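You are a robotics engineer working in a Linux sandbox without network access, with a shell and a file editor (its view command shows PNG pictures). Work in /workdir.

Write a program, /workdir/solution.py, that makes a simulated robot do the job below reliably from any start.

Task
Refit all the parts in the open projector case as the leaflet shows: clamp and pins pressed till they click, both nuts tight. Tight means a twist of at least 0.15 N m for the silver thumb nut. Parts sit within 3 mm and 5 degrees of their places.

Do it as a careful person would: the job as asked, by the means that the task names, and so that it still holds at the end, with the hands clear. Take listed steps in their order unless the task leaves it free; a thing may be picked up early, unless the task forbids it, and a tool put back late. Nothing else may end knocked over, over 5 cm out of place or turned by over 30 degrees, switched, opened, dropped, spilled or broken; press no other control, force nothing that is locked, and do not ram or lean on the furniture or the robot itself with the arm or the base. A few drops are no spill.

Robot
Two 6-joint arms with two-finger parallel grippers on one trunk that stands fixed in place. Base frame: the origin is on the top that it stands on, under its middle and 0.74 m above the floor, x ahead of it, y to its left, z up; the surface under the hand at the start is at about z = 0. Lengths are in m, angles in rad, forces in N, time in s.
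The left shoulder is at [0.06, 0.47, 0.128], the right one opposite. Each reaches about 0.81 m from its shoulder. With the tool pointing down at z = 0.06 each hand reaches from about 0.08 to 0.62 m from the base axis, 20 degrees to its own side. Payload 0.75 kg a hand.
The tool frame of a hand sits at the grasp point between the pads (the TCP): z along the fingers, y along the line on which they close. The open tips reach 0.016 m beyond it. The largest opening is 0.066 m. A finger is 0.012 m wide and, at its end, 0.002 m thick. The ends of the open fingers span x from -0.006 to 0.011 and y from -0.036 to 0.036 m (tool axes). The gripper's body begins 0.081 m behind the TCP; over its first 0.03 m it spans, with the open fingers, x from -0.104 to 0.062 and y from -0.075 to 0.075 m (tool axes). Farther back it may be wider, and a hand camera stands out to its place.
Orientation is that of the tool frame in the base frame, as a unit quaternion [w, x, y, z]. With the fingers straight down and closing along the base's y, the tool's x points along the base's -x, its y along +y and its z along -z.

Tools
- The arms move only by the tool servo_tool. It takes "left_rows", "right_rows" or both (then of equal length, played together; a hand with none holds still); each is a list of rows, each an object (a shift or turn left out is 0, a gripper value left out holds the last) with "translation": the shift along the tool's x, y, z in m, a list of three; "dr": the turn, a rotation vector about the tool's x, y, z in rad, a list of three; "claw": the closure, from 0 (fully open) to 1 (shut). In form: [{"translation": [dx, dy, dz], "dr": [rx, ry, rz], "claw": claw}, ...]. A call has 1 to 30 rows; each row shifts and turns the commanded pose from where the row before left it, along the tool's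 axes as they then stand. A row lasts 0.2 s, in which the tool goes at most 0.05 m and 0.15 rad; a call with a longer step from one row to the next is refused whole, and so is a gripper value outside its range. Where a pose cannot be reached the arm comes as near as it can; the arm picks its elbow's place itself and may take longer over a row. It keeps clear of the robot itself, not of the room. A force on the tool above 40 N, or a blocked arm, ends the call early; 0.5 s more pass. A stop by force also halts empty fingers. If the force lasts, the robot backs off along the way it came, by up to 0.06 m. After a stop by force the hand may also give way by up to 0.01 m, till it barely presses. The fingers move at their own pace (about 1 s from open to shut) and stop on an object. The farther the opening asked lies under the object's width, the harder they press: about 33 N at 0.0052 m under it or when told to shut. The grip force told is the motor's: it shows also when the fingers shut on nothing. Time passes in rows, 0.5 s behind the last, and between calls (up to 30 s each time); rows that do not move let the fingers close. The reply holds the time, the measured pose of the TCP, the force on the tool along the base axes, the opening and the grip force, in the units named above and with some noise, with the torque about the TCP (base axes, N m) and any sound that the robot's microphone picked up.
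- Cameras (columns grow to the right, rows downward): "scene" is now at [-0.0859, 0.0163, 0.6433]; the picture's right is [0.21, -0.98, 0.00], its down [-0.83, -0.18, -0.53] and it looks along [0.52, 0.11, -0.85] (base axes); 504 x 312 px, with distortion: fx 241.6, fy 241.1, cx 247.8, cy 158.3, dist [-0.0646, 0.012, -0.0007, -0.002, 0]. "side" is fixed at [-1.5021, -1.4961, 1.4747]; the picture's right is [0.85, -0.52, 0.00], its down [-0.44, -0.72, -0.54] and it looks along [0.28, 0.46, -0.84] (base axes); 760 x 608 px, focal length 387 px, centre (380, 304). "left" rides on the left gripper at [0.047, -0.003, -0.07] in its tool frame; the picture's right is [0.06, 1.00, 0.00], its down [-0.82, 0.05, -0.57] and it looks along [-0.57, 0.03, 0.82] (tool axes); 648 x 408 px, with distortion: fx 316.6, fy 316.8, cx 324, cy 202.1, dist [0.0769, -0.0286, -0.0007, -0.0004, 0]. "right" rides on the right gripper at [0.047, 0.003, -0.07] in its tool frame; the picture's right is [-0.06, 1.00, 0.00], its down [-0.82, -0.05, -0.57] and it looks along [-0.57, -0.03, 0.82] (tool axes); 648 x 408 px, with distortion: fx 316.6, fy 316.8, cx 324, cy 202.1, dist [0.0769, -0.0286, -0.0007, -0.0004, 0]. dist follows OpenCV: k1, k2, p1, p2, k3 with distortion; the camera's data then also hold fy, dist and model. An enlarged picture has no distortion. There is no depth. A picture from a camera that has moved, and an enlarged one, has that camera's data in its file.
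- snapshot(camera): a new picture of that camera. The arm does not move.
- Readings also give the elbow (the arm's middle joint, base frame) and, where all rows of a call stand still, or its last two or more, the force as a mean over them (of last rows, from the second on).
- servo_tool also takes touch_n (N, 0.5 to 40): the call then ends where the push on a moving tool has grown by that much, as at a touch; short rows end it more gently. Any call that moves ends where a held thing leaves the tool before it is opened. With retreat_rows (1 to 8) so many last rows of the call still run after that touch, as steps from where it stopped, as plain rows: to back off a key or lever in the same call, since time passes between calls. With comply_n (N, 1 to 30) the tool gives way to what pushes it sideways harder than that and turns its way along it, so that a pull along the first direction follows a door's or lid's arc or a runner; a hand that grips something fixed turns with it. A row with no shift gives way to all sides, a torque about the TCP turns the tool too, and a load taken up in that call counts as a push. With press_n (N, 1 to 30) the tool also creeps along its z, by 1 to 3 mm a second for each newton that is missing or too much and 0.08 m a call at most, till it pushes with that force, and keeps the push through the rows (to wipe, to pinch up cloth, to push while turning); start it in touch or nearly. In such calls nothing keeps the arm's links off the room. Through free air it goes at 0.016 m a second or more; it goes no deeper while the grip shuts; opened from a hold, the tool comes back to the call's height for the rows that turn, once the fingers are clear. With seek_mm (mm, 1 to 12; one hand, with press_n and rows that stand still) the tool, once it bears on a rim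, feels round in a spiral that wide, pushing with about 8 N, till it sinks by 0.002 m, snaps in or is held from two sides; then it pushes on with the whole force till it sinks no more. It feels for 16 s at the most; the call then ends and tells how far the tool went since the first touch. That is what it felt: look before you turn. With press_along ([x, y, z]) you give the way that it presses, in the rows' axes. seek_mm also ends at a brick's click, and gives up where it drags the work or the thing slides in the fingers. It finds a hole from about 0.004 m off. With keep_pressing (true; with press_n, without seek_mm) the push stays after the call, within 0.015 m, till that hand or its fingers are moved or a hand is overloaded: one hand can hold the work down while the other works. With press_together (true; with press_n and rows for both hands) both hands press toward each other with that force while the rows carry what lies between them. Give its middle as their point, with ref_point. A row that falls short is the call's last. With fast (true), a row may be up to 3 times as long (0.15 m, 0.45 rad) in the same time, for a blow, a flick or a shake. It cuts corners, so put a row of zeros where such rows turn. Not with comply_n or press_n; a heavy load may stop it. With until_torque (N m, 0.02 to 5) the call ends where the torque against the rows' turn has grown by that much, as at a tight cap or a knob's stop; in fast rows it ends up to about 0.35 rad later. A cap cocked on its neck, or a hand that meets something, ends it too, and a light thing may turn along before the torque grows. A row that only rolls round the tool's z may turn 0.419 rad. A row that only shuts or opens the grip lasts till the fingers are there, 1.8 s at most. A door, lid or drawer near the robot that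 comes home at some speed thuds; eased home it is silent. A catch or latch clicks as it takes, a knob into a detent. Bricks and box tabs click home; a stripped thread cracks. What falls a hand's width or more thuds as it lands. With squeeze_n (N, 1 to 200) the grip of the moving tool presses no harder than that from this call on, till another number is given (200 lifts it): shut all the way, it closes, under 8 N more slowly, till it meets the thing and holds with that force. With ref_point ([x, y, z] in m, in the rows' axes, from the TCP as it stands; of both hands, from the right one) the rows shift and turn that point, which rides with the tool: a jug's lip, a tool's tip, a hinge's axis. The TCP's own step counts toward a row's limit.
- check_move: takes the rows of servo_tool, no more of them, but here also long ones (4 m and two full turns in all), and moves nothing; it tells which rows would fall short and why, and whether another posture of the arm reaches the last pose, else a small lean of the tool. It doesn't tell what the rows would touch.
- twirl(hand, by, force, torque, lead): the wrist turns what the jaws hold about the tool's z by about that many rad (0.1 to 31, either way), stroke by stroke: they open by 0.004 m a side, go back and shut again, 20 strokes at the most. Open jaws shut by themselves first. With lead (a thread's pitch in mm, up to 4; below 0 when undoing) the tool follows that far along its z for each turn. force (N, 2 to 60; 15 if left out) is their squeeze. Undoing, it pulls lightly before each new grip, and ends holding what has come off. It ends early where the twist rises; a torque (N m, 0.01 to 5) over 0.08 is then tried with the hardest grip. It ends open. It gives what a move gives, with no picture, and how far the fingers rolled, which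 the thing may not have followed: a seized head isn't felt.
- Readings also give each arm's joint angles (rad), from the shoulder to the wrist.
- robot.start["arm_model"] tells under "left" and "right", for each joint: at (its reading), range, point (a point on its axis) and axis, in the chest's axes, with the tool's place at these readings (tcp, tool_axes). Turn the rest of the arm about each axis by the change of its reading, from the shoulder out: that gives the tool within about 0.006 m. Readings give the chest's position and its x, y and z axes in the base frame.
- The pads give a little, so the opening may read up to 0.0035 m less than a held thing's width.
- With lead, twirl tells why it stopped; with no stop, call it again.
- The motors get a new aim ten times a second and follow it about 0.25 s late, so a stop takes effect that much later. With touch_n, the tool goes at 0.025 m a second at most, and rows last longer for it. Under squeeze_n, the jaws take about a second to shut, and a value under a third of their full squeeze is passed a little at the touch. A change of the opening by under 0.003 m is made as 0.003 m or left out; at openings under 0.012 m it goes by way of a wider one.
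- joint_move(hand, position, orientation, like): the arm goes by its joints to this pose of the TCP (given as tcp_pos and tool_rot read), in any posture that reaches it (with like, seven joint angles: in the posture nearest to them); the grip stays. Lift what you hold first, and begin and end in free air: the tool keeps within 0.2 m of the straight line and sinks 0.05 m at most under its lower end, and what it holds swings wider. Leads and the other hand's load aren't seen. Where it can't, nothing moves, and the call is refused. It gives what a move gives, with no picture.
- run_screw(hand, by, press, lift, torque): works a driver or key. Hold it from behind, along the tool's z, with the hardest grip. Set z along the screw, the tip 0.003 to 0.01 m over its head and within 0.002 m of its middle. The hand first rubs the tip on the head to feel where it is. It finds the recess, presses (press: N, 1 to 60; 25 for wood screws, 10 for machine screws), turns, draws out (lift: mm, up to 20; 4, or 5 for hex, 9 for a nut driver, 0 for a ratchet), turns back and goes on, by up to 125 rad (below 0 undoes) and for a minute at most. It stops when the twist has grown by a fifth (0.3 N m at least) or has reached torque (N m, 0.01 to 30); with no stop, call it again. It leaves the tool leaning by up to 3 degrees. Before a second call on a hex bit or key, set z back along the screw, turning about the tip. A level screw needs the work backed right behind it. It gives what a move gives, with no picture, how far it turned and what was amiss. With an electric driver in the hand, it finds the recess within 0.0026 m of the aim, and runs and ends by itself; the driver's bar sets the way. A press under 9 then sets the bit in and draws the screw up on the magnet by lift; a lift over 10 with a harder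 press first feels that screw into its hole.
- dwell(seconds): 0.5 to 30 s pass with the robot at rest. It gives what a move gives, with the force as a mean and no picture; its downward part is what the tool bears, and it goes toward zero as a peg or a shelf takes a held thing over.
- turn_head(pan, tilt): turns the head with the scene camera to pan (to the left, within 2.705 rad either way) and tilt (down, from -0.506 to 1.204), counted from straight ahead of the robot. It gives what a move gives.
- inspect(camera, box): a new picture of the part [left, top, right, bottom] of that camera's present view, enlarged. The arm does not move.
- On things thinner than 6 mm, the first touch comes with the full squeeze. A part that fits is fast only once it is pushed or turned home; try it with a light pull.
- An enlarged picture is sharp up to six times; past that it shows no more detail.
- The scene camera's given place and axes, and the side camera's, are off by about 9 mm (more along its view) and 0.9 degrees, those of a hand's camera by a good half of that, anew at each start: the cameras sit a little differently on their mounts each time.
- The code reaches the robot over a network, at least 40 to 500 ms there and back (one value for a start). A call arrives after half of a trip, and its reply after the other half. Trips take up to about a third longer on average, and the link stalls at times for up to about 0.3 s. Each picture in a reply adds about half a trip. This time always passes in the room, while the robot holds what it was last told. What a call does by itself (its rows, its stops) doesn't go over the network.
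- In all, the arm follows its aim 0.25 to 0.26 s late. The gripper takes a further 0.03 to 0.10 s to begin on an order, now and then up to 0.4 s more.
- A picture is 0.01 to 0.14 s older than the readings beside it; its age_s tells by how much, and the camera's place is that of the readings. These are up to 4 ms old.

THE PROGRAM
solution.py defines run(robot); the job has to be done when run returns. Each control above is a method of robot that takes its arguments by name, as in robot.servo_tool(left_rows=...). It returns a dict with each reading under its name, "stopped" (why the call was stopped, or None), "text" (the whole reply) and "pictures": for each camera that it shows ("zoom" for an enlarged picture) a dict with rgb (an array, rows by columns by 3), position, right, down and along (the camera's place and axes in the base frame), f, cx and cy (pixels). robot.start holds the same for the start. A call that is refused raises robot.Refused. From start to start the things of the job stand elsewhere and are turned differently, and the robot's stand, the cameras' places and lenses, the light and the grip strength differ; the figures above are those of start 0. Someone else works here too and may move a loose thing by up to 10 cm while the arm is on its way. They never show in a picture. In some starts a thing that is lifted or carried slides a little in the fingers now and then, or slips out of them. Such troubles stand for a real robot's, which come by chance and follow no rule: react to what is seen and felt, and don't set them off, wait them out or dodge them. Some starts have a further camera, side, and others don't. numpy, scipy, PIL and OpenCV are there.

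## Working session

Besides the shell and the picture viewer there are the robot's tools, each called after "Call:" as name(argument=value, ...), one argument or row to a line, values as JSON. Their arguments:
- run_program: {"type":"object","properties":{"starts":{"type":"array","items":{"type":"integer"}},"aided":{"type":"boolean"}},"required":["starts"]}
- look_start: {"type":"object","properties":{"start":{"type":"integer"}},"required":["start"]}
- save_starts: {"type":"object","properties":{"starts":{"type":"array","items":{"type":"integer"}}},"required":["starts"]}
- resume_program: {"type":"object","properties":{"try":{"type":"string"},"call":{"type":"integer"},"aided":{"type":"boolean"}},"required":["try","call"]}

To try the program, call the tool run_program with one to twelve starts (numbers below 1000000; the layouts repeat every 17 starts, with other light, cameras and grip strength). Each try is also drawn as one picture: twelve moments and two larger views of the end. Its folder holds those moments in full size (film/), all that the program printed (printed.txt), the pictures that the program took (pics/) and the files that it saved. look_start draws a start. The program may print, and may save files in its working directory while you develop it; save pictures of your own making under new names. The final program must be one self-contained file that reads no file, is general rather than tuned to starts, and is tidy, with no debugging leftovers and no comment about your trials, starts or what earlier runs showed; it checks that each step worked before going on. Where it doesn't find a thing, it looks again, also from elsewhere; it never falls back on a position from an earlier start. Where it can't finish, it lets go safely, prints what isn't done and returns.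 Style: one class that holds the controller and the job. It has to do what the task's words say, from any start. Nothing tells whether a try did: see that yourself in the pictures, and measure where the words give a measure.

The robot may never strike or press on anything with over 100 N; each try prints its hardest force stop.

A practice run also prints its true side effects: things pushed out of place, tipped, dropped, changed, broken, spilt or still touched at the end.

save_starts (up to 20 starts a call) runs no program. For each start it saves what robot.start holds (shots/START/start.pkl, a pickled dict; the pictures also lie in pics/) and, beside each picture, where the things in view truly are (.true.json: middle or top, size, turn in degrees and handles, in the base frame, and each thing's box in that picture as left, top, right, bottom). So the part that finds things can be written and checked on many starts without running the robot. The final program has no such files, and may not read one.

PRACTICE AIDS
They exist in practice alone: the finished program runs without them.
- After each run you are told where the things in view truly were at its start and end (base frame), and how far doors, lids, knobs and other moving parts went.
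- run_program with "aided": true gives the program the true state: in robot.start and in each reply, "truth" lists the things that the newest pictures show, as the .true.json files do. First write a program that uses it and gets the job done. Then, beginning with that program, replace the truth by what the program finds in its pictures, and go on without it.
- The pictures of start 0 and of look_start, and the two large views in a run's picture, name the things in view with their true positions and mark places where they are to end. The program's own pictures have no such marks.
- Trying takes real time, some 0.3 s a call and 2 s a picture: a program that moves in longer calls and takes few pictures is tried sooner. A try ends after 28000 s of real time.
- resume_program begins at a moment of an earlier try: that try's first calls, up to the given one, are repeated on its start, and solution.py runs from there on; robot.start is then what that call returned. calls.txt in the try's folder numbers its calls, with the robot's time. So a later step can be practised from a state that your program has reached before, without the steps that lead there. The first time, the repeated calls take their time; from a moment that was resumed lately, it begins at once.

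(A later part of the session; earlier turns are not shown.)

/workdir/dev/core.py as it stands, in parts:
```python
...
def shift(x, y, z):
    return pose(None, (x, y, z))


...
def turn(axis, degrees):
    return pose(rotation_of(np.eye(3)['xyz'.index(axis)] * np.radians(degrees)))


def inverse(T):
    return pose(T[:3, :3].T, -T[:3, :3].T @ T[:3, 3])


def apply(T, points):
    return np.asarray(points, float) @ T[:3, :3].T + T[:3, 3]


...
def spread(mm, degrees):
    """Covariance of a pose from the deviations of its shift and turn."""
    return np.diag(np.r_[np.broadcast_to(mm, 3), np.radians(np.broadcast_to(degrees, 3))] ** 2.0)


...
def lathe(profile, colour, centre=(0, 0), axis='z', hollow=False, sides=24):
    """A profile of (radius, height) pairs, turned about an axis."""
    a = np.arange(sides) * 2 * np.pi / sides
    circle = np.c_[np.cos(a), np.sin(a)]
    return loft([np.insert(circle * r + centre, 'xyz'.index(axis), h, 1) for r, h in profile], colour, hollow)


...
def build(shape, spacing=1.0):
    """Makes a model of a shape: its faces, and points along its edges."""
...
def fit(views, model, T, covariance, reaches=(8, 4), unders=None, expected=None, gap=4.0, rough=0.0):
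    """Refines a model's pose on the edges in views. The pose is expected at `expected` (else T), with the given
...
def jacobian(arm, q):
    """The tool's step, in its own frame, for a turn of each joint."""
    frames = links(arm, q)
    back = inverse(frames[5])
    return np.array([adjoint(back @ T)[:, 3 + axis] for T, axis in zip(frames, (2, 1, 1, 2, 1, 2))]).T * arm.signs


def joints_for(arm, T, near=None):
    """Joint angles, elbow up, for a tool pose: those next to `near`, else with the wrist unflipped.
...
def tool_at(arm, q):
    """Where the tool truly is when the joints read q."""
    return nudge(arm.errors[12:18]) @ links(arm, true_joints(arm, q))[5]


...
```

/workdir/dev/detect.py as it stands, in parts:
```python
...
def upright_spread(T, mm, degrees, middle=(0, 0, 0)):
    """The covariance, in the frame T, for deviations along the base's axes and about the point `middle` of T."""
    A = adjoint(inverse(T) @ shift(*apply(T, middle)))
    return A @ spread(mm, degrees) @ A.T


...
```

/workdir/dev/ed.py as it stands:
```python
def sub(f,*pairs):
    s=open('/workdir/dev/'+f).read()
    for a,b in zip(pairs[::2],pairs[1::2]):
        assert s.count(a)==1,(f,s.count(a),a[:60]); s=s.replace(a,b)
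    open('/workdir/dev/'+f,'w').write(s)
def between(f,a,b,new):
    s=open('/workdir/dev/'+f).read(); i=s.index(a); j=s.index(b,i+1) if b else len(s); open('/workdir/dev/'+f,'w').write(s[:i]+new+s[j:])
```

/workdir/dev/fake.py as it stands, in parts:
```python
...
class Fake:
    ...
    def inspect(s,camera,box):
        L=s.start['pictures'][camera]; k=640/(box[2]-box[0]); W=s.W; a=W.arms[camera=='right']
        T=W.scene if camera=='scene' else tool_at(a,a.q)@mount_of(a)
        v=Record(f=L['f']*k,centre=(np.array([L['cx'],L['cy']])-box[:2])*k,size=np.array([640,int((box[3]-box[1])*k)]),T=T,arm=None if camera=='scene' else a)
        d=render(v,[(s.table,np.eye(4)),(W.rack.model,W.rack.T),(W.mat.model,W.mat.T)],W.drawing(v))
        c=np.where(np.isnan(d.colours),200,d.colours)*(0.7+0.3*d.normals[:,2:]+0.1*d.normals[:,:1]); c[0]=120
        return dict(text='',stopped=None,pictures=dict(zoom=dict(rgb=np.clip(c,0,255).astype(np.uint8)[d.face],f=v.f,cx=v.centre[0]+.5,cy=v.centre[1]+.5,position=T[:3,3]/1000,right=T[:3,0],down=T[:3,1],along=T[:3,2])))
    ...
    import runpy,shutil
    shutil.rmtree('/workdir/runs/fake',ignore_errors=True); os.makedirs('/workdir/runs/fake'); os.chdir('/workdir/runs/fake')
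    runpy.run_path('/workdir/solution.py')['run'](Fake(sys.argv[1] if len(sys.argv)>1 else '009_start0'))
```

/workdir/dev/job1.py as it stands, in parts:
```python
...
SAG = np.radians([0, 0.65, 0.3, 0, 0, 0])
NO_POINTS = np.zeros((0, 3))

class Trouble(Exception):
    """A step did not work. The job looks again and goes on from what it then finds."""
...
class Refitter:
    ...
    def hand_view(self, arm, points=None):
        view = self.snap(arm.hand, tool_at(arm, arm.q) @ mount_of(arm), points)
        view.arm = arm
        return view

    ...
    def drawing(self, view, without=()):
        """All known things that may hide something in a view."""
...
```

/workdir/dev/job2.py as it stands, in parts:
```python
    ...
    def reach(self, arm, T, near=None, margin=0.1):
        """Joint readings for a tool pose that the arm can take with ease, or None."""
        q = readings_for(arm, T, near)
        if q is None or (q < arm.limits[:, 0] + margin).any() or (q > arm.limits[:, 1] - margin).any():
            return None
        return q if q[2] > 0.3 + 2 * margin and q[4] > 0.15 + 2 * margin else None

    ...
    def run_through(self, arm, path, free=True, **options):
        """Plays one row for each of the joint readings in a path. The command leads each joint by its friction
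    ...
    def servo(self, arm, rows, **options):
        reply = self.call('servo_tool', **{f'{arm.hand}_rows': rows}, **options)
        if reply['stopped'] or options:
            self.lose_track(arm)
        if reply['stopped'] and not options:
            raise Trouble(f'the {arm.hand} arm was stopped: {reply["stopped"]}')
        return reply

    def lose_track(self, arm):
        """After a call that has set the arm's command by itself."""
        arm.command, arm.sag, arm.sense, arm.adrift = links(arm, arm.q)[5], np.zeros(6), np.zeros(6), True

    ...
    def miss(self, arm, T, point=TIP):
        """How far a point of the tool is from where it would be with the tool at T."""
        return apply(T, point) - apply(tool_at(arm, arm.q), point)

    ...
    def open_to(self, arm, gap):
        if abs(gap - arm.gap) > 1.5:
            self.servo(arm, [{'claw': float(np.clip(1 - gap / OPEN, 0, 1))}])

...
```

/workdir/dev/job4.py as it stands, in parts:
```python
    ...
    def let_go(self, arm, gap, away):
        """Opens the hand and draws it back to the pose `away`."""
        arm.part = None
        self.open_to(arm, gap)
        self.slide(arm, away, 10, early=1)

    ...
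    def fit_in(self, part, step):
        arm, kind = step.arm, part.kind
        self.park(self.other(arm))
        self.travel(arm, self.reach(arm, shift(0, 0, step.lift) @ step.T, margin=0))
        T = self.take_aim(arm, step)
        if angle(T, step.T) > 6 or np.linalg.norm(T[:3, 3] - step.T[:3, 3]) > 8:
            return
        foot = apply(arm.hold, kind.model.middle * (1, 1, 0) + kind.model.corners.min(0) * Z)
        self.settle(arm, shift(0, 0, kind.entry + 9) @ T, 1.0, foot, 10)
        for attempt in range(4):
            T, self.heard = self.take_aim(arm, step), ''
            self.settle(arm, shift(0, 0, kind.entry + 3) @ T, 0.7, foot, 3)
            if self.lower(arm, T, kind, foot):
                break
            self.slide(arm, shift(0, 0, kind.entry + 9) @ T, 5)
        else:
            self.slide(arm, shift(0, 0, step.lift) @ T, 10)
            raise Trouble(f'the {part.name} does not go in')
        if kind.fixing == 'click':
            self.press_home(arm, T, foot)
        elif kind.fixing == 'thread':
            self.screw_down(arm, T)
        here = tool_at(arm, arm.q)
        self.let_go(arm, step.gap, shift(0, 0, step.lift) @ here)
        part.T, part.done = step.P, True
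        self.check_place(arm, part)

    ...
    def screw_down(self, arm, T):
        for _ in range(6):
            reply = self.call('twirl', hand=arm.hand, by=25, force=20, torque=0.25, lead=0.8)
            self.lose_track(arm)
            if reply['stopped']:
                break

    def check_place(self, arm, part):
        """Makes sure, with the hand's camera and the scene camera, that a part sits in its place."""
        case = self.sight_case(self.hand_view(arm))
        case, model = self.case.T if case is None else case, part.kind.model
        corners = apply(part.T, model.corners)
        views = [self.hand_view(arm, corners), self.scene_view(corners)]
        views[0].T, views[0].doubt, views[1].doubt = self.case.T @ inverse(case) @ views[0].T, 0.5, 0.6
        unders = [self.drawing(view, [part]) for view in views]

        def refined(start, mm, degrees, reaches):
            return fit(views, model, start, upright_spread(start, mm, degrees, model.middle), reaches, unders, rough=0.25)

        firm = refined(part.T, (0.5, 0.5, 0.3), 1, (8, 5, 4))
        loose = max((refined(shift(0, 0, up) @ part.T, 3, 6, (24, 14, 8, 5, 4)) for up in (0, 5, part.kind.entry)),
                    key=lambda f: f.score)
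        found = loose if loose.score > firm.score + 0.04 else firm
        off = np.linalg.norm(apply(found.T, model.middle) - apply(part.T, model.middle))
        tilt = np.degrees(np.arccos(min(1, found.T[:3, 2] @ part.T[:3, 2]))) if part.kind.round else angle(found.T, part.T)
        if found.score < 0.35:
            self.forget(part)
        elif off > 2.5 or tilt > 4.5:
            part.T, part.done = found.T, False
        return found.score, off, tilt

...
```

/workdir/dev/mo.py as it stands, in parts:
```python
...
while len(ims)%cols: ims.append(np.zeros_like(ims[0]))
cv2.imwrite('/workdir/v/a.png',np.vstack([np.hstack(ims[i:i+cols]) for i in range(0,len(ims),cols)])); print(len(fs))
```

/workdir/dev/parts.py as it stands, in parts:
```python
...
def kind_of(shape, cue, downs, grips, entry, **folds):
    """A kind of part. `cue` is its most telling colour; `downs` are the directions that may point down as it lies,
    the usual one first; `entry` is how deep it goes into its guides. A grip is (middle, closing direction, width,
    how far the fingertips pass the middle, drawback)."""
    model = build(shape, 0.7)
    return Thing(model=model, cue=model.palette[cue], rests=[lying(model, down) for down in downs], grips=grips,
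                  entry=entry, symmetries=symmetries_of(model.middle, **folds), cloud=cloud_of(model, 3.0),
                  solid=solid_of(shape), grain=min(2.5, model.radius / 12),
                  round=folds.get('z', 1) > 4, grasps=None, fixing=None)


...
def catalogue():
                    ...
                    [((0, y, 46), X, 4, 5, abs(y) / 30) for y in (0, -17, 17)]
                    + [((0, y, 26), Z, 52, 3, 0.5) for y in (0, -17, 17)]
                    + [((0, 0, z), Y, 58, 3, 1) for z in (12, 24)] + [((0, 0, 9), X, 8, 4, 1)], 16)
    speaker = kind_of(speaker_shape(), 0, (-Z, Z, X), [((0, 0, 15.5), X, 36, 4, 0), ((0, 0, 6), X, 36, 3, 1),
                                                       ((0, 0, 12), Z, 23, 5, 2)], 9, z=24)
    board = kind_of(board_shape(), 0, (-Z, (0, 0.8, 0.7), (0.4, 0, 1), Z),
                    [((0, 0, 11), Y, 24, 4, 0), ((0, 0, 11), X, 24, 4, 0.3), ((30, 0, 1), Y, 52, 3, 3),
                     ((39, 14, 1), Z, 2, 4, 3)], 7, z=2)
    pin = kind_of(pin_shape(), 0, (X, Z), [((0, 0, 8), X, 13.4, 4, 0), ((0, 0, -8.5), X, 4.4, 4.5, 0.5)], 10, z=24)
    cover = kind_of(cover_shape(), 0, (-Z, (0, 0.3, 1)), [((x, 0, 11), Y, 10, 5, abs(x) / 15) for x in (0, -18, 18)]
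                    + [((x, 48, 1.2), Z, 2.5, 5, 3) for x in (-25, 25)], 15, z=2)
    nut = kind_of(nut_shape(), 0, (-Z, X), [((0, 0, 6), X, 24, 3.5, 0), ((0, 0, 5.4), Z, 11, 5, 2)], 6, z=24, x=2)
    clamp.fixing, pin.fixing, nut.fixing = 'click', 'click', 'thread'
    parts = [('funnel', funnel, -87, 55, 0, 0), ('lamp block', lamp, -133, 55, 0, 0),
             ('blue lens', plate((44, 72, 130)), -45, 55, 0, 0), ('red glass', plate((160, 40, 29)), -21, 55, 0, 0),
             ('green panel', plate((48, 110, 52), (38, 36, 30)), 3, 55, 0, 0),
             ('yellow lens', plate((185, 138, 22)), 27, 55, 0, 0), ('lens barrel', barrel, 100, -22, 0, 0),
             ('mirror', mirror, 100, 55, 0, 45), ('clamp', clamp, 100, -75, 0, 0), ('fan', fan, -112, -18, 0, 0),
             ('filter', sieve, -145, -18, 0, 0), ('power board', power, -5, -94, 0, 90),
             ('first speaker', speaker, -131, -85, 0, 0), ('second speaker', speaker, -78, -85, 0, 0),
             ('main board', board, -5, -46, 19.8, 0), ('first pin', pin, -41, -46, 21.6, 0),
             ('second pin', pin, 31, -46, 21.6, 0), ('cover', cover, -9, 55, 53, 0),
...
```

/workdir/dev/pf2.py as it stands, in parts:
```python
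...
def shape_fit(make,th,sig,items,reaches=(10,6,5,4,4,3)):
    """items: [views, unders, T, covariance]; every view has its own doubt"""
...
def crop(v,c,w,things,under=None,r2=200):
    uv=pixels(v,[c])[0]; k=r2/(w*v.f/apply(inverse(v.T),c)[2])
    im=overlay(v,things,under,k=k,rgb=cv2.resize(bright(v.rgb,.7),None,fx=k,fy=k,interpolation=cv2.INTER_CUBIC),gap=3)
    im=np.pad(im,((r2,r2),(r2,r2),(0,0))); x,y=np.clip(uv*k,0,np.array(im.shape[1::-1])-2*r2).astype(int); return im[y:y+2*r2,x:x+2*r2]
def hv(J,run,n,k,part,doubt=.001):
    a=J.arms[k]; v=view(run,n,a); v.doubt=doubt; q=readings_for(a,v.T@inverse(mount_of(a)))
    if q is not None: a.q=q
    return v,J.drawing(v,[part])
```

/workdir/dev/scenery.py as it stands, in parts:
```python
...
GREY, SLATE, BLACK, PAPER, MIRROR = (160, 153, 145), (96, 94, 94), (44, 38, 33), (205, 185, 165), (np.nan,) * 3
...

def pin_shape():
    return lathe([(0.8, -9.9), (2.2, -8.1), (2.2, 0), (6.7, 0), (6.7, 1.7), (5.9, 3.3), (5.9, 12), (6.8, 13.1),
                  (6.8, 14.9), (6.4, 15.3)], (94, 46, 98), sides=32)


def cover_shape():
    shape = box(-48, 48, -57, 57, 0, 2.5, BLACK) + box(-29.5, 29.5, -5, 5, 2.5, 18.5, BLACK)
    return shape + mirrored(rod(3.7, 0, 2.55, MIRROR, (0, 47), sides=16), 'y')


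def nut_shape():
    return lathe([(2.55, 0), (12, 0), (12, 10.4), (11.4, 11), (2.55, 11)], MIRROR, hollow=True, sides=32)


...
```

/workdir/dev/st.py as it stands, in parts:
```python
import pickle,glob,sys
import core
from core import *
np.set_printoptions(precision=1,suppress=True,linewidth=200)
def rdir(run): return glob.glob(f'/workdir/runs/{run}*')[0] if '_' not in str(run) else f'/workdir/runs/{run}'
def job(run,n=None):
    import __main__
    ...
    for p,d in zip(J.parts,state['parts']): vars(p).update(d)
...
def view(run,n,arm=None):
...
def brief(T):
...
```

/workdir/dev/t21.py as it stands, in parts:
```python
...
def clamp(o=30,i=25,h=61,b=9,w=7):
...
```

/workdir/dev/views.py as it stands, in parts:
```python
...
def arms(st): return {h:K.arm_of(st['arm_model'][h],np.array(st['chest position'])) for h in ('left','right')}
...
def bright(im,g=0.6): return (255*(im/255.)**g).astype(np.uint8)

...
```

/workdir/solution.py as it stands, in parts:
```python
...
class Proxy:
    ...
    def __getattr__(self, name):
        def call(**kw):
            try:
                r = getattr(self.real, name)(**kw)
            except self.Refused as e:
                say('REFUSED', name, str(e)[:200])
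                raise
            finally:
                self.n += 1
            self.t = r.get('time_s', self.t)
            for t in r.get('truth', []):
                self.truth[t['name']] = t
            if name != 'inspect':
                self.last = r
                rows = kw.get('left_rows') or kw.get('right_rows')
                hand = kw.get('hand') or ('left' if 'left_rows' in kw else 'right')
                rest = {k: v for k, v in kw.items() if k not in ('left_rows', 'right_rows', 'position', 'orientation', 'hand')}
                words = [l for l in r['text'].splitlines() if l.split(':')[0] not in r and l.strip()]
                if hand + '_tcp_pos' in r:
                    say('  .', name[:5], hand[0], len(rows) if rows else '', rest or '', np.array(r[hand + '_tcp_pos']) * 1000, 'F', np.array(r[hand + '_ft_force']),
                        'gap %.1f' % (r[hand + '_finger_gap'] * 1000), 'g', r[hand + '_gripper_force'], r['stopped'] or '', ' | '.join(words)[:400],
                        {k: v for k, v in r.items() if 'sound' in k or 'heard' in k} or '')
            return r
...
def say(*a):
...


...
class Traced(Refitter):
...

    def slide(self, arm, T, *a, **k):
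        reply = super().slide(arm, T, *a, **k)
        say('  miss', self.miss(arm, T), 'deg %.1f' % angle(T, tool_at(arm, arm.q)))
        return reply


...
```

```bash
cd /workdir/dev; export OMP_NUM_THREADS=1 OPENBLAS_NUM_THREADS=1; cat > t35.py <<'E'
from pf2 import *
ims=[]
for n,k in ((724,1),(727,1),(734,1),(738,1),(742,0),(744,0),(752,0),(761,0),(773,0),(1374,0),(1418,0),(1453,0)):
    try:
        J=job('015',n); a=J.arms[k]; v=view('015',n,a)
    except Exception as e: print(n,e); continue
    h,w=v.rgb.shape[:2]; s=min(h,w); im=bright(v.rgb,.7)[(h-s)//2:(h+s)//2,(w-s)//2:(w+s)//2]
    im=cv2.resize(im,(330,330),interpolation=cv2.INTER_CUBIC); cv2.putText(im,str(n),(4,20),0,.7,(255,255,0),2); ims.append(im)
while len(ims)%4: ims.append(ims[0]*0)
cv2.imwrite('/workdir/v/a.png',np.vstack([np.hstack(ims[i:i+4]) for i in range(0,len(ims),4)])[:,:,::-1])
E
python t35.py; grep -n "PLACED\|snap\|pop" ../runs/015_start0/trace.txt | cut -c1-150 | head -40
```

```text
81:645 848 PLACED first speaker True [0.59, 0.37, 0.31]
137:687 902 PLACED second speaker True [0.87, 0.5, 0.4]
178:719 938 PLACED main board True [0.72, 0.37, 0.14]
249:774 1025 PLACED first pin False [0.51, 5.21, 12.07]
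294:808 1066 PLACED first pin False [0.49, 5.86, 13.25]
343:844 1109 PLACED first pin False [0.48, 6.66, 12.0]
386:875 1150   . servo l 7 [323.7 161.1  49.9] F [-1.6  1.6 22.6] gap 11.5 g 33.2 {'heard': 'snap'}
394:881 1154 PLACED first pin False [0.51, 3.27, 4.13]
418:898 1180   . servo l 16 [326.4 162.4 111.8] F [ 1.8 -2.1 -2.2] gap 11.8 g 32.4 {'heard': 'pop'}
511:963 1244 PLACED first pin False [0.44, 9.06, 8.28]
566:1002 1291 PLACED first pin False [0.52, 6.08, 11.69]
611:1036 1332 PLACED first pin False [0.53, 5.85, 12.97]
658:1071 1375 PLACED first pin False [0.49, 5.93, 9.76]
709:1108 1419 PLACED first pin False [0.46, 9.91, 12.61]
762:1146 1463 PLACED first pin False [0.52, 6.02, 11.75]
797:1173 1500   . servo l 7 [316.7 163.5  50.6] F [-2.5  3.1 22.4] gap 11.5 g 33.4 {'heard': 'snap'}
805:1179 1504 PLACED first pin False [0.46, 6.77, 1.77]
864:1220 1555 PLACED first pin False [0.46, 3.12, 5.67]
975:1296 1643 PLACED first pin False [0.31, 1.78, 7.23]
1071:1369 1777   . servo l 6 [310.1  90.4  51.2] F [-3.3  4.5 14. ] gap 11.5 g 32.9 {'heard': 'snap'}
1079:1375 1781 PLACED second pin False [0.52, 6.8, 3.73]
1096:1387 1802   . servo l 7 [303.5  90.3 108.2] F [-0.1 -0.1 -4.4] gap 11.5 g 33.0 {'heard': 'pop'}
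1133:1413 1830   . servo l 6 [304.2  91.9  53.2] F [-2.7  3.8 15.2] gap 11.5 g 33.1 {'heard': 'snap'}
1141:1419 1834 PLACED second pin False [0.52, 6.44, 3.18]
1158:1431 1855   . servo l 7 [303.9  91.4 105.1] F [ 0.4 -1.1 -4.1] gap 11.8 g 32.9 {'heard': 'pop'}
1179:1447 1873   . servo l 6 [302.6  92.8  50.5] F [-3.7  3.6 17.6] gap 11.8 g 33.1 {'heard': 'snap'}
1187:1453 1877 PLACED second pin False [0.51, 7.4, 3.44]
1206:1466 1898   . servo l 7 [302.5  92.8 105.8] F [ 0.8 -2.1 -3.2] gap 11.8 g 32.8 {'heard': 'pop'}
1262:1508 1943   . servo l 5 [301.   94.6  51.5] F [-2.6  2.4 13.6] gap 11.8 g 33.2 {'heard': 'snap'}
1270:1514 1947 PLACED second pin False [0.48, 5.07, 3.13]
1293:1529 1970   . servo l 7 [303.2  91.6 106.1] F [ 1.4 -0.2 -4.4] gap 11.8 g 32.9 {'heard': 'pop'}
1319:1550 1992   . servo l 4 [302.2  94.4  54.2] F [-1.6  3.   9.5] gap 11.8 g 32.7 {'heard': 'snap'}
1327:1556 1997 PLACED second pin False [0.52, 8.75, 4.67]
1342:1567 2017   . servo l 7 [300.3  94.3 104.7] F [ 0.4 -0.9 -4. ] gap 11.5 g 33.3 {'heard': 'pop'}
1369:1586 2038   . servo l 6 [300.8  94.8  50.9] F [-5.   6.3 16.9] gap 11.5 g 32.9 {'heard': 'snap'}
1377:1592 2042 PLACED second pin False [0.49, 5.38, 2.98]
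1394:1604 2063   . servo l 7 [301.   93.6 106.8] F [-0.4 -0.9 -3.8] gap 11.5 g 33.0 {'heard': 'pop'}
1422:1626 2087   . servo l 4 [300.   95.   53.1] F [-3.2  3.1 11.7] gap 11.5 g 32.8 {'heard': 'snap'}
1430:1632 2091 PLACED second pin False [0.49, 5.82, 4.0]
1453:1647 2114   . servo l 7 [299.4  93.7 105.8] F [ 0.9 -0.8 -3.3] gap 11.8 g 32.9 {'heard': 'pop'}
```

View /workdir/v/a.png

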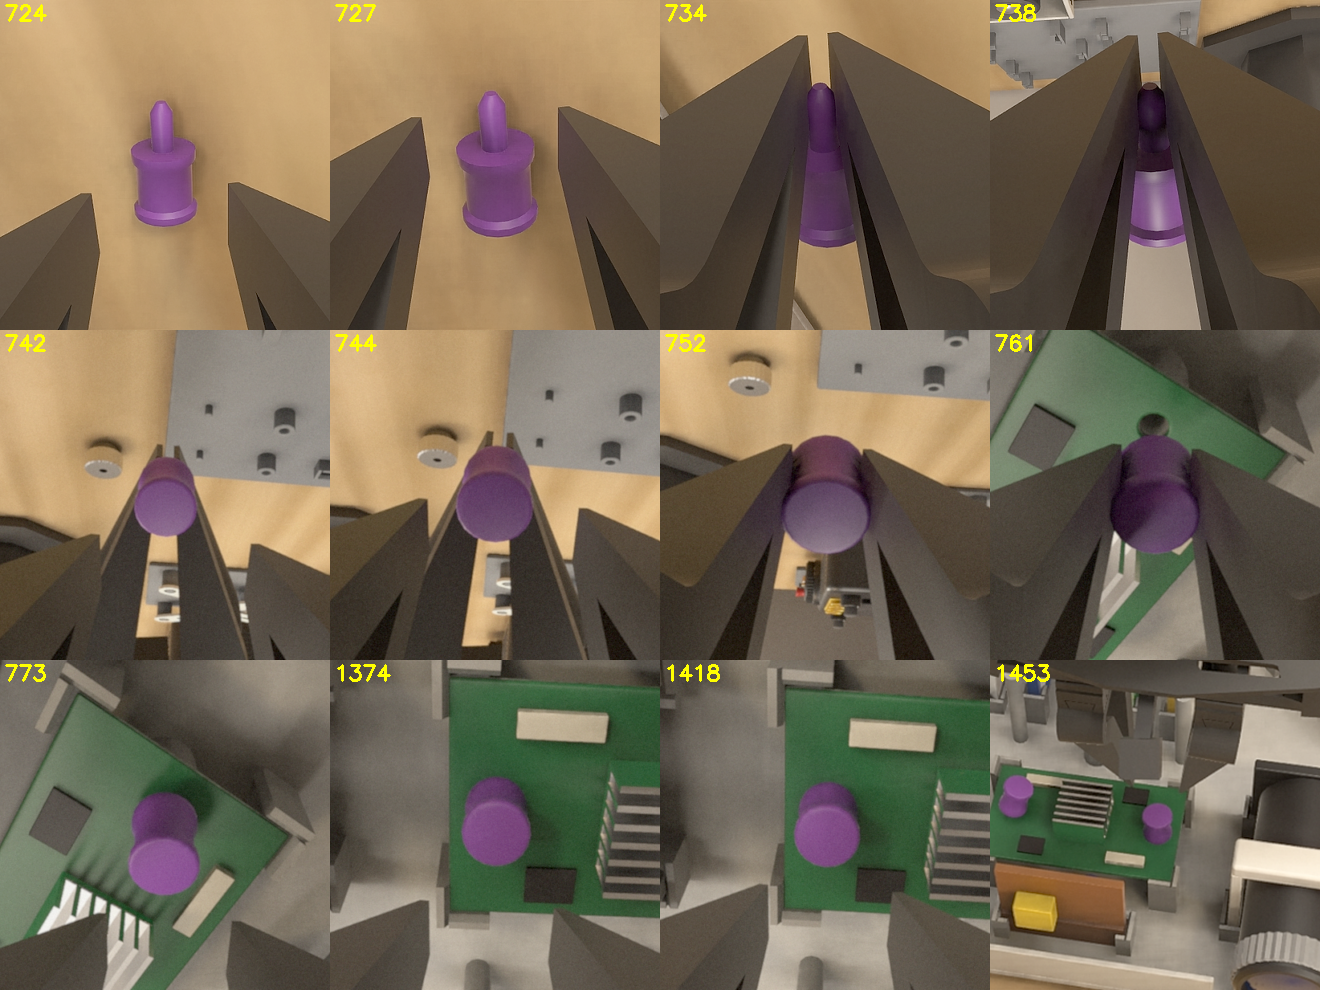

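```bash
cd /workdir/dev; export OMP_NUM_THREADS=1 OPENBLAS_NUM_THREADS=1; cat > t36.py <<'E'
from pf2 import *
def make(t):
    r0,L,l1,rs,R1,h1,h2,Rw,h3,h4,R2,H,b=t
    return lathe([(r0,-L),(rs,-l1),(rs,0),(R1,0),(R1,h1),(Rw,h2),(Rw,h3),(R2,h4),(R2,H-b),(R2-b,H)],(94,46,98),sides=48)
th=[0.8,9.9,8.1,2.2,6.5,1.7,3.3,5.7,12,13.1,6.5,15.3,.4]
J=job('015',724); part=J.parts[15]; T=part.T; print(brief(T), T[:3,2], T[:3,3])
vs,us=zip(*[hv(J,'015',n,1,part,.3) for n in (724,727)])
T=shift(0,0,6.5-T[2,3])@T
items=[[list(vs),list(us),T,upright_spread(T,(2,2,.2),(.3,.3,3),np.zeros(3))]]
for n in (742,744):
    J2=job('015',n); p=J2.parts[15]
th,m=shape_fit(make,th,[.5,1,1,.5,.5,1,1,.5,1,1,.5,1,.3],items,(14,10,8,6,5,4,4,3))
T=items[0][2]; print(T[:3,2],T[:3,3])
ims=[crop(v,apply(T,(0,0,3)),16,[(m,T)],u,260) for v,u in zip(vs,us)]
cv2.imwrite('/workdir/v/a.png',np.hstack(ims)[:,:,::-1])
E
python t36.py
```

```text
[181.1396  11.8761   6.7729] [-57.0633  74.7655  50.4895] [ 0.345   0.9386 -0.    ] [181.1396  11.8761   6.7729]
[1.04, 9.99, 7.64, 2.33, 6.81, 2.1, 3.22, 5.91, 12.07, 13.12, 6.92, 15.05, 0.42] [0.11, 0.12, 0.16, 0.06, 0.07, 0.13, 0.29, 0.18, 0.18, 0.14, 0.11, 0.31, 0.29]
[ 0.37    0.929  -0.0003] [181.5979  11.8846   6.5077]
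```

View /workdir/v/a.png

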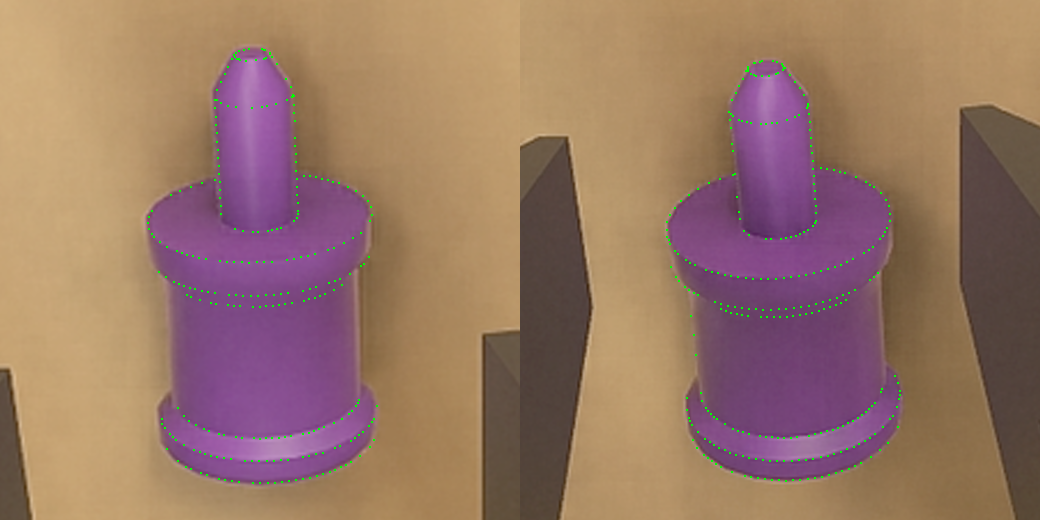

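```bash
cd /workdir/dev; export OMP_NUM_THREADS=1 OPENBLAS_NUM_THREADS=1; python - <<'E'
from ed import *
import inspect,ed; print(inspect.getsource(ed))
E
cat > t37.py <<'E'
from pf2 import *
def make(t):
    r0,L,l1,rs,R1,h1,h2,Rw,h3,h4,R2,H,b=t
    return lathe([(r0,-L),(rs,-l1),(rs,0),(R1,0),(R1,h1),(Rw,h2),(Rw,h3),(R2,h4),(R2,H-b),(R2-b,H)],(94,46,98),sides=48)
m=core.build(make([1,10,7.6,2.4,7,2,3,6,12,13,7,15,.4]),.5)
ims=[]
for n,k in ((773,15),(880,15),(1178,15),(1374,16),(1418,16),(1452,16),(1513,16),(1555,16)):
    J=job('015',n); part=J.parts[k]; board=J.parts[14]
    J.parts[15].T=J.parts[16].T=None; J.arms[0].part=None
    a=J.arms[0]; a.gap=20.5
    v,u=hv(J,'015',n,0,board,.01); s=view('015',n+1); s.doubt=.01; us=J.drawing(s,[board])
    B=[]
    for w,uu in ((v,u),(s,us)):
        f=max((fit([w],board.kind.model,board.T@shift(x,y,0),spread((4,4,.3),(.2,.2,2)),(24,14,8,5,4),[uu]) for x in(-4,0,4) for y in (-4,0,4)),key=lambda f:f.score)
        w.T=board.T@inverse(f.T)@w.T; w.doubt=.3; B.append(round(f.score,2))
    P=board.T@inverse(board.place)@part.place
    u,us=J.drawing(v),J.drawing(s)
    f=max((fit([v,s],m,P@shift(0,0,z),upright_spread(P,3,6,m.middle),(24,14,8,5,4),[u,us],rough=.25) for z in (0,3,6)),key=lambda f:f.score)
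    D=inverse(P)@f.T; print(n,B,'%.2f'%f.score,D[:3,3].round(1),apply(D,(0,0,15)).round(1),np.degrees(np.arccos(D[2,2])).round(1))
    ims.append(np.vstack([crop(w,apply(P,(0,0,8)),18,[(m,f.T)],uu,110) for w,uu in((v,u),(s,us))]))
cv2.imwrite('/workdir/v/a.png',np.hstack(ims)[:,:,::-1])
E
python t37.py
```

```text
def sub(f,*pairs):
    s=open('/workdir/dev/'+f).read()
    for a,b in zip(pairs[::2],pairs[1::2]):
        assert s.count(a)==1,(f,s.count(a),a[:60]); s=s.replace(a,b)
    open('/workdir/dev/'+f,'w').write(s)
def between(f,a,b,new):
    s=open('/workdir/dev/'+f).read(); i=s.index(a); j=s.index(b,i+1) if b else len(s); open('/workdir/dev/'+f,'w').write(s[:i]+new+s[j:])

773 [np.float64(0.55), np.float64(0.71)] 0.50 [0.7 0.5 3.7] [ 3.6  1.9 18.3] 12.5
880 [np.float64(0.59), np.float64(0.72)] 0.53 [0.2 0.1 1.1] [ 1.3  0.1 16.1] 4.0
1178 [np.float64(0.61), np.float64(0.72)] 0.47 [-0.3  0.3 -0. ] [-0.1  1.9 14.9] 6.0
1374 [np.float64(0.59), np.float64(0.65)] 0.51 [-0.3 -1.2  2.6] [-0.2 -2.  17.6] 3.0
1418 [np.float64(0.61), np.float64(0.65)] 0.50 [ 0.1 -1.3  3.1] [-0.1 -2.1 18.1] 3.3
1452 [np.float64(0.6), np.float64(0.64)] 0.51 [-0.2 -1.2  2.8] [-0.4 -2.  17.8] 3.1
1513 [np.float64(0.59), np.float64(0.63)] 0.49 [-0.3 -1.2  2.6] [-0.3 -2.  17.6] 2.9
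1555 [np.float64(0.61), np.float64(0.65)] 0.54 [-0.2 -1.5  3.2] [-0.2 -2.5 18.2] 4.0
```

View /workdir/v/a.png

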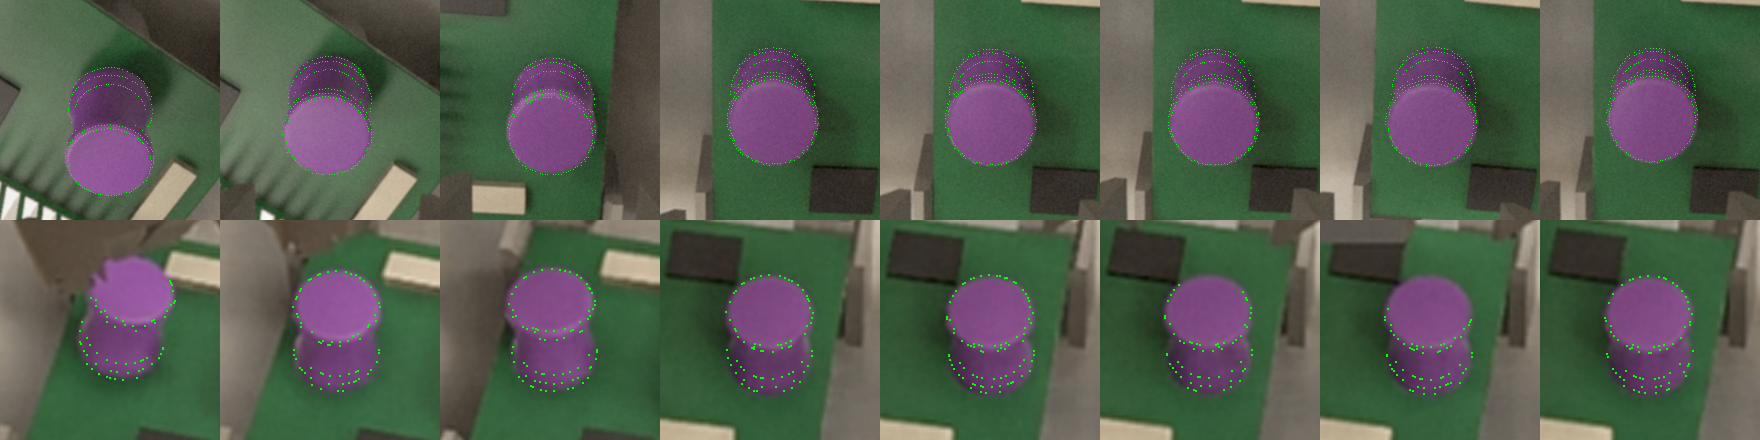

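```bash
cd /workdir; awk '$1>=1885 && $1<=1990' runs/015_start0/trace.txt | cut -c1-330 | grep -v "fingers\|STATE\|case l\|case r" | sed -n '1,200p' | awk 'NR>38' | head -48
```

```text
1915 2452   . servo l 4 [127.3 -36.8  43. ] F [ 1.6 -4.8  1.5] gap 38.6 g 0.2
1915 2452   miss [ 0.9 -0.7  3.3] deg 0.4
1916 2452 look first nut True 0.50 [-0.2 -0.5 -1. ] [-0.1  0.1  5.7]
1917 2454   . servo l 4 [127.4 -39.1  36.6] F [-0.4 -0.2  1.9] gap 38.6 g 0.1
1917 2454   miss [ 0.3  1.3 -5.3] deg 0.5
1918 2455   . servo l 2 [127.2 -37.9  30.1] F [0.9 0.9 2.5] gap 38.6 g 0.1
1918 2455   miss [ 0.5 -0.1  1.2] deg 0.3
1919 2456   . servo l 3 [127.1 -38.3  24.5] F [ 0.  -1.2  2.1] gap 38.6 g 0.0
1919 2456   miss [ 0.5  0.2 -1.2] deg 0.1
1920 2457   . servo l 1 [126.9 -37.9  24. ] F [ 0.5 -0.9  6.8] gap 23.8 g 32.6
1921 2458   . servo l 2 [126.9 -37.9  24. ] F [ 0.6 -1.5  7. ] gap 23.8 g 33.5
1922 2460   . servo l 7 [126.5 -38.3  74.7] F [-0.2 -0.2 -3.1] gap 23.8 g 33.2
1922 2460   miss [0.6 0.2 4.2] deg 0.4
1924 2460 load 0.69 [ 0.2 -0.1  0.2] [ 0.   0.2 -0. ]
1925 2460 PLAN first nut ('fit_in', 'left', 'cost 2.3', 'tilt 0', 'gap', 31.0) 0s
1926 2465   . servo l 15 [349.2 143.7 130.2] F [1.1 0.3 2.6] gap 23.8 g 33.3
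1929 2465 load 0.66 [ 0.1 -0.  -0.4] [ 0.1  0.2 -0. ]
1930 2468   . servo l 6 [345.2 142.  100.9] F [-1.3 -0.1 11.1] gap 23.8 g 33.9
1930 2468   miss [ 2.3  0.7 -4.1] deg 0.3
1931 2469   . servo l 2 [347.5 139.8 100. ] F [ 1.1 -2.1 12.5] gap 23.8 g 32.7
1931 2469   miss [-0.2  3.1 -3.2] deg 1.0
1932 2470   . servo l 2 [347.7 140.3  99.9] F [ 0.  -1.4  9.1] gap 23.8 g 32.6
1932 2470   miss [-0.4  2.7  0.1] deg 0.9
1933 2471   . servo l 2 [347.  144.2  93.5] F [-1.3 -1.3 -0.2] gap 23.3 g 32.3
1933 2471   miss [ 0.6 -1.5  6.3] deg 1.0
1934 2472   . servo l 2 [346.6 144.1  93.1] F [  6.8 -10.   -4.2] gap 23.3 g 33.3
1934 2472   miss [ 0.9 -1.4  0.4] deg 0.5
1937 2472 load 0.69 [-0.2  0.1 -0.4] [ 0.1 -0.3 -0. ]
1938 2474   . servo l 2 [346.6 144.5  93. ] F [0.1 0.4 9.8] gap 23.3 g 33.0
1938 2474   miss [ 0.5 -1.6 -3. ] deg 0.1
1939 2476   . servo l 2 [347.  143.9  93. ] F [-5.2  6.2  5.4] gap 23.3 g 33.2
1939 2476   miss [ 0.2 -0.9 -0. ] deg 0.1
1940 2476   . servo l 1 [347.1 143.9  93. ] F [-6.1  6.7  7.9] gap 23.3 g 32.9
1940 2476   miss [ 0.2 -0.9 -0. ] deg 0.3
1941 2477   . servo l 1 [347.  143.8  93. ] F [-7.9  8.   7.9] gap 23.3 g 32.7
1941 2477   miss [ 0.2 -0.9  0. ] deg 0.3
1942 2478   . servo l 1 [347.1 143.7  93. ] F [-6.2  8.  10.1] gap 23.3 g 33.0
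1942 2478   miss [ 0.1 -0.8 -0. ] deg 0.3
1943 2480   . servo l 6 [347.8 142.7  87.8] F [-2.8  4.6 20.6] gap 23.3 g 32.8
1943 2480   miss [-0.9  0.5 -6.7] deg 1.1
1944 2481   . servo l 3 [348.  142.6  94.4] F [ 0.  -0.2 -3.8] gap 23.3 g 32.9
1944 2481   miss [-0.8  0.4  1.6] deg 0.3
1947 2481 load 0.68 [ 1.3 -0.1 -5.1] [0.4 0.5 0.1]
1948 2484   . servo l 4 [351.  138.9  90.6] F [ 1.  -2.4 12.1] gap 23.5 g 32.9
1948 2484   miss [-3.2  4.  -5.6] deg 1.4
1949 2485   . servo l 3 [350.1 140.3  86.8] F [ 5.1 -5.5 16.1] gap 23.5 g 32.7
1949 2485   miss [-2.3  2.5 -1.8] deg 1.0
1950 2486   . servo l 2 [346.5 144.3  81.3] F [ 3.7 -6.   5.8] gap 23.3 g 32.7
```

```bash
cd /workdir; grep -n -B2 -A1 "twirl" runs/015_start0/trace.txt | cut -c1-420 | head -24; grep -n "def fit\b\|def fit(" -A42 dev/vision.py | head -70
```

```text
1894-1963 2500   . servo l 4 [347.6 143.   79.9] F [-5.9  5.1 13.5] gap 23.0 g 32.8
1895-1963 2500   miss [ 0.4 -0.2 -3.8] deg 0.4
1896:1964 2570   . twirl l {'by': 25, 'force': 20, 'torque': 0.25, 'lead': 0.8} [341.7 148.4  83.7] F [ 1.4 -2.1 -0.8] gap 65.8 g 0.0
1897:1965 2634   . twirl l {'by': 25, 'force': 20, 'torque': 0.25, 'lead': 0.8} [345.2 146.3  81.5] F [-3.   3.3  0.9] gap 65.8 g 0.0
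1898:1966 2707   . twirl l {'by': 25, 'force': 20, 'torque': 0.25, 'lead': 0.8} [343.1 146.7  86.9] F [ 1.4 -0.6 -1.3] gap 66.0 g 0.1
1899:1967 2795   . twirl l {'by': 25, 'force': 20, 'torque': 0.25, 'lead': 0.8} [340.  141.6  90.3] F [-0.8  1.3 -1.4] gap 66.0 g 0.1 the twist at the wrist rose to the torque asked for
1900-1968 2796   . servo l 1 [340.  141.6  90.4] F [-0.3  0.2  0.4] gap 31.0 g 0.2
200:def fit(views, model, T, covariance, reaches=(8, 4), unders=None, expected=None, gap=4.0, rough=0.0):
201-    """Refines a model's pose on the edges in views. The pose is expected at `expected` (else T), with the given
202-    covariance in the model's frame. Each edge of the model may be off by `rough` mm, and each view by its doubt."""
203-    expected, offsets = T if expected is None else expected, np.zeros(2 * len(views))
204-    prior = np.diag(np.r_[np.zeros(6), np.repeat([view.doubt for view in views], 2) ** -2.0])
205-    prior[:6, :6] = np.linalg.inv(covariance)
206-    for reach in reaches:
207-        rows = []
208-        for k, (view, under) in enumerate(zip(views, unders or [None] * len(views))):
209-            line = outline(view, model, T, under, gap)
210-            if len(line.uv):
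211-                scale = view.f / apply(inverse(view.T) @ T, line.points)[:, 2]
212-                aside = np.kron(np.eye(len(views))[k], line.across * scale[:, None])
213-                line.uv = line.uv + scale[:, None] * offsets[2 * k:2 * k + 2]
214-                edge = model.edge_of[line.index]
215-                rows.append((np.c_[slopes(view, T, line.points, line.across), aside], *edges_near(view, line, reach),
216-                             np.maximum(np.bincount(edge)[edge] / 2, 3) * (rough * scale) ** 2))
217-        if not rows:
218-            return Record(T=T, covariance=covariance, score=0.0, count=0)
219-        J, places, strengths, noise = map(np.concatenate, zip(*rows))
220-        step, information = settle_edges(J, places, strengths, noise, prior,
221-                                         np.r_[step_of(inverse(expected) @ T), offsets], np.geomspace(reach / 2.2, 0.7, 14))
222-        T, offsets = T @ nudge(step[:6]), offsets + step[6:]
223-    slack = 0.9 + 0.15 * np.sqrt(noise)[:, None] * bool(rough)
224-    hit = (strengths * np.exp(-0.5 * ((places - (J @ step)[:, None]) / slack) ** 2)).max(1)
225-    return Record(T=T, covariance=np.linalg.inv(information)[:6, :6], score=hit.mean(), count=len(hit))
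226-
227-
228-def colour_match(view, model, T, under=None):
229-    """How well a model's colours go with a view, and the share of the model that is not hidden there."""
230-    part, under = window(view, model, T, under)
231-    drawn = render(part, [(model, T)], under)
232-    seen = drawn.owner[drawn.face] == 0
233-    if seen.sum() < 20:
234-        return 0.0, 0.0
235-    every = 1 + seen.sum() // 3000
236-    light, kinds = view.light[part.area][seen][::every], model.kinds[drawn.face[seen][::every] - drawn.firsts[0]]
237-    match = sum(likeness(light[kinds == k], model.palette[k]).sum() for k in np.unique(kinds)) / len(kinds)
238-    hull = cv2.convexHull(pixels(view, apply(T, model.corners)).astype(np.float32))
239-    frame = (np.array([(0, 0), (1, 0), (1, 1), (0, 1)]) * view.size).astype(np.float32)
240-    framed = cv2.intersectConvexConvex(hull, frame)[0] / max(cv2.contourArea(hull), 1)
241-    return float(match), framed * seen.sum() / np.count_nonzero(render(part, [(model, T)]).face)
242-
```

```bash
cd /workdir/dev; export OMP_NUM_THREADS=1 OPENBLAS_NUM_THREADS=1; python - <<'E'
from ed import *
between('scenery.py','def pin_shape','def cover_shape','''def pin_shape():
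    return lathe([(1, -10), (2.4, -7.6), (2.4, 0), (7, 0), (7, 2), (6, 3), (6, 12), (7, 13), (7, 14.6), (6.6, 15)],
                 (94, 46, 98), sides=32)


''')
sub('scenery.py',"lathe([(2.55, 0), (12, 0), (12, 10.4), (11.4, 11), (2.55, 11)], MIRROR, hollow=True, sides=32)",
 "lathe([(2.7, 0), (9.5, 0), (9.5, 6), (12.2, 6), (12.2, 15.3), (11.5, 16), (2.7, 16)], MIRROR, hollow=True, sides=32)")
sub('parts.py',"[((0, 0, 8), X, 13.4, 4, 0), ((0, 0, -8.5), X, 4.4, 4.5, 0.5)]","[((0, 0, 8), X, 13.4, 4, 0), ((0, 0, -8.5), X, 4.6, 4.5, 0.5)]",
 "(-Z, X), [((0, 0, 6), X, 24, 3.5, 0), ((0, 0, 5.4), Z, 11, 5, 2)], 6, z=24, x=2)","(-Z, Z, X), [((0, 0, 11), X, 24.4, 3.5, 0), ((0, 0, 8), Z, 16, 5, 2)], 13, z=24)",
 "    clamp.fixing, pin.fixing, nut.fixing = 'click', 'click', 'thread'\n","    for kind, fixing, catch in ((clamp, 'click', 6), (pin, 'click', 3), (nut, 'thread', 4.5)):\n        kind.fixing, kind.catch = fixing, catch\n",
 "grasps=None, fixing=None)","grasps=None, fixing=None, catch=-2.5)",
 """`entry` is how deep it goes into its guides. A grip""","""`entry` is how deep it goes into its guides, and `catch` how far above its seat a `fixing` begins. A grip""")
sub('job1.py',"NO_POINTS =","STIFFNESS = np.array([43, 265, 227, 10.4, 37, 10.4])\nNO_POINTS =")
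sub('job2.py',"""        if reply['stopped'] or options:
            self.lose_track(arm)
        if reply['stopped'] and not options:
            raise Trouble(f'the {arm.hand} arm was stopped: {reply["stopped"]}')
        return reply
""","""        if reply['stopped']:
            self.lose_track(arm)
            if not ('until_torque' in options and ('torque' in reply['stopped'] or 'twist' in reply['stopped'])):
                raise Trouble(f'the {arm.hand} arm was stopped: {reply["stopped"]}')
        return reply

    def roll(self, arm, by, pace, **options):
        \"\"\"Turns the last joint alone.\"\"\"
        count = int(abs(by) / pace) + 1
        arm.command = arm.command @ turn('z', np.degrees(by))
        return self.servo(arm, [{'dr': [0.0, 0.0, float(by / count)]}] * count, **options)

    def bear_down(self, arm, T, force, point):
        \"\"\"Presses straight down with a point of the tool, which stays over its place at T. Each joint's command
        leads by what its share of the load needs, so that no force goes sideways.\"\"\"
        q = self.reach(arm, shift(0, 0, -self.miss(arm, T, point)[2]) @ T, arm.q, 0)
        if q is None:
            raise Trouble(f'the {arm.hand} arm cannot press here')
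        push = -force * T[2, :3]
        torques = jacobian(arm, q).T @ np.r_[push, np.cross(point, push)] / 1000
        return self.run_through(arm, [q + torques / STIFFNESS], free=False)
""")
between('job4.py',"            if self.lower(arm, T, kind, foot):","    def check_place",'''            if self.lower(arm, T, kind, foot) and (kind.fixing != 'click' or self.press_home(arm, T, foot)):
                break
            self.slide(arm, shift(0, 0, kind.entry + 9) @ T, 5)
        else:
            self.slide(arm, shift(0, 0, step.lift) @ T, 10)
            raise Trouble(f'the {part.name} does not go in')
        if kind.fixing == 'thread':
            self.screw_down(arm, T, foot, step.gap)
        self.let_go(arm, step.gap, shift(0, 0, step.lift) @ tool_at(arm, arm.q))
        part.T, part.done = step.P, True
        self.check_place(arm, part)

    def lower(self, arm, T, kind, foot):
        """Lowers the held part into its guides, a little at a time. Tells whether it went in."""
        for height in np.linspace(kind.entry + 1.5, kind.catch, int((kind.entry - kind.catch) / 7) + 2)[1:]:
            self.slide(arm, shift(0, 0, height) @ T, 2.5, free=False)
            above = -self.miss(arm, T, foot)[2]
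            if above > max(height + 4.2, 2.5) and not self.clicked():
                return False
        return True

    def press_home(self, arm, T, foot):
        """Presses ever harder on the held part. Tells whether it has clicked."""
        for force in range(6, 34, 4):
            if self.clicked() or self.bear_down(arm, T, force, foot)[f'{arm.hand}_ft_force'][2] > 34:
                break
        self.bear_down(arm, T, 0, foot)
        return self.clicked()

    def clicked(self):
        return 'snap' in self.heard or 'click' in self.heard

    def screw_down(self, arm, T, foot, gap):
        """Runs the held nut down its thread, stroke by stroke, and tightens it."""
        part, arm.part, height = arm.part, None, -self.miss(arm, T, foot)[2]
        self.bear_down(arm, T, 2, foot)
        for stroke in range(24):
            by = min(2.7 - arm.q[5], 5.4)
            self.servo(arm, [{'claw': 1.0}], squeeze_n=15)
            reply = self.roll(arm, by, 0.2, until_torque=0.1)
            if reply['stopped']:
                break
            self.open_to(arm, gap)
            self.roll(arm, -5.4, 0.41)
            height -= by * 0.8 / 2 / np.pi
            here = shift(0, 0, height) @ T
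            here = max((here @ turn('z', a) for a in range(360)), key=lambda t: t[:3, 0] @ tool_at(arm, arm.q)[:3, 0])
            self.slide(arm, here, free=False)
            self.hand_view(arm, apply(self.case.T @ part.place, part.kind.model.corners))
        self.servo(arm, [{'claw': 1.0}], squeeze_n=200)
        for _ in range(30):
            if abs(self.roll(arm, 0.02, 0.02)[f'{arm.hand}_moment'][2]) > 0.3:
                break

''')
sub('job4.py',"""        elif off > 2.5 or tilt > 4.5:""","""        elif off > 5.5 or tilt > 9 if part.kind.fixing else off > 2.5 or tilt > 4.5:""")
sub('trace.txt',"""np.array(r[hand + '_ft_force']),
""","""np.array(r[hand + '_ft_force']), 'Mz %.2f' % r[hand + '_moment'][2] if 'until_torque' in kw or abs(r[hand + '_moment'][2]) > .08 else '',
""","""    def slide(self, arm, T, *a, **k):""","""    def run_through(self, arm, *a, **k):
        r = super().run_through(arm, *a, **k)
        if not arm.adrift:
            print(arm is self.arms[1], *joints_for(arm, arm.command, arm.q), *arm.q, *r[arm.hand + '_ft_force'], *r[arm.hand + '_moment'], file=JOINTS)
        return r

    def bear_down(self, arm, T, force, point):
        r = super().bear_down(arm, T, force, point)
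        say('  bear', force, self.miss(arm, T, point))
        return r

    def slide(self, arm, T, *a, **k):""","os.makedirs(","JOINTS = open('joints.txt', 'w', buffering=1)\nos.makedirs(")
E
./res.sh 015_start0 720
```

```text
/workdir/runs/015_start0/state_720.pkl
2189 lines
```

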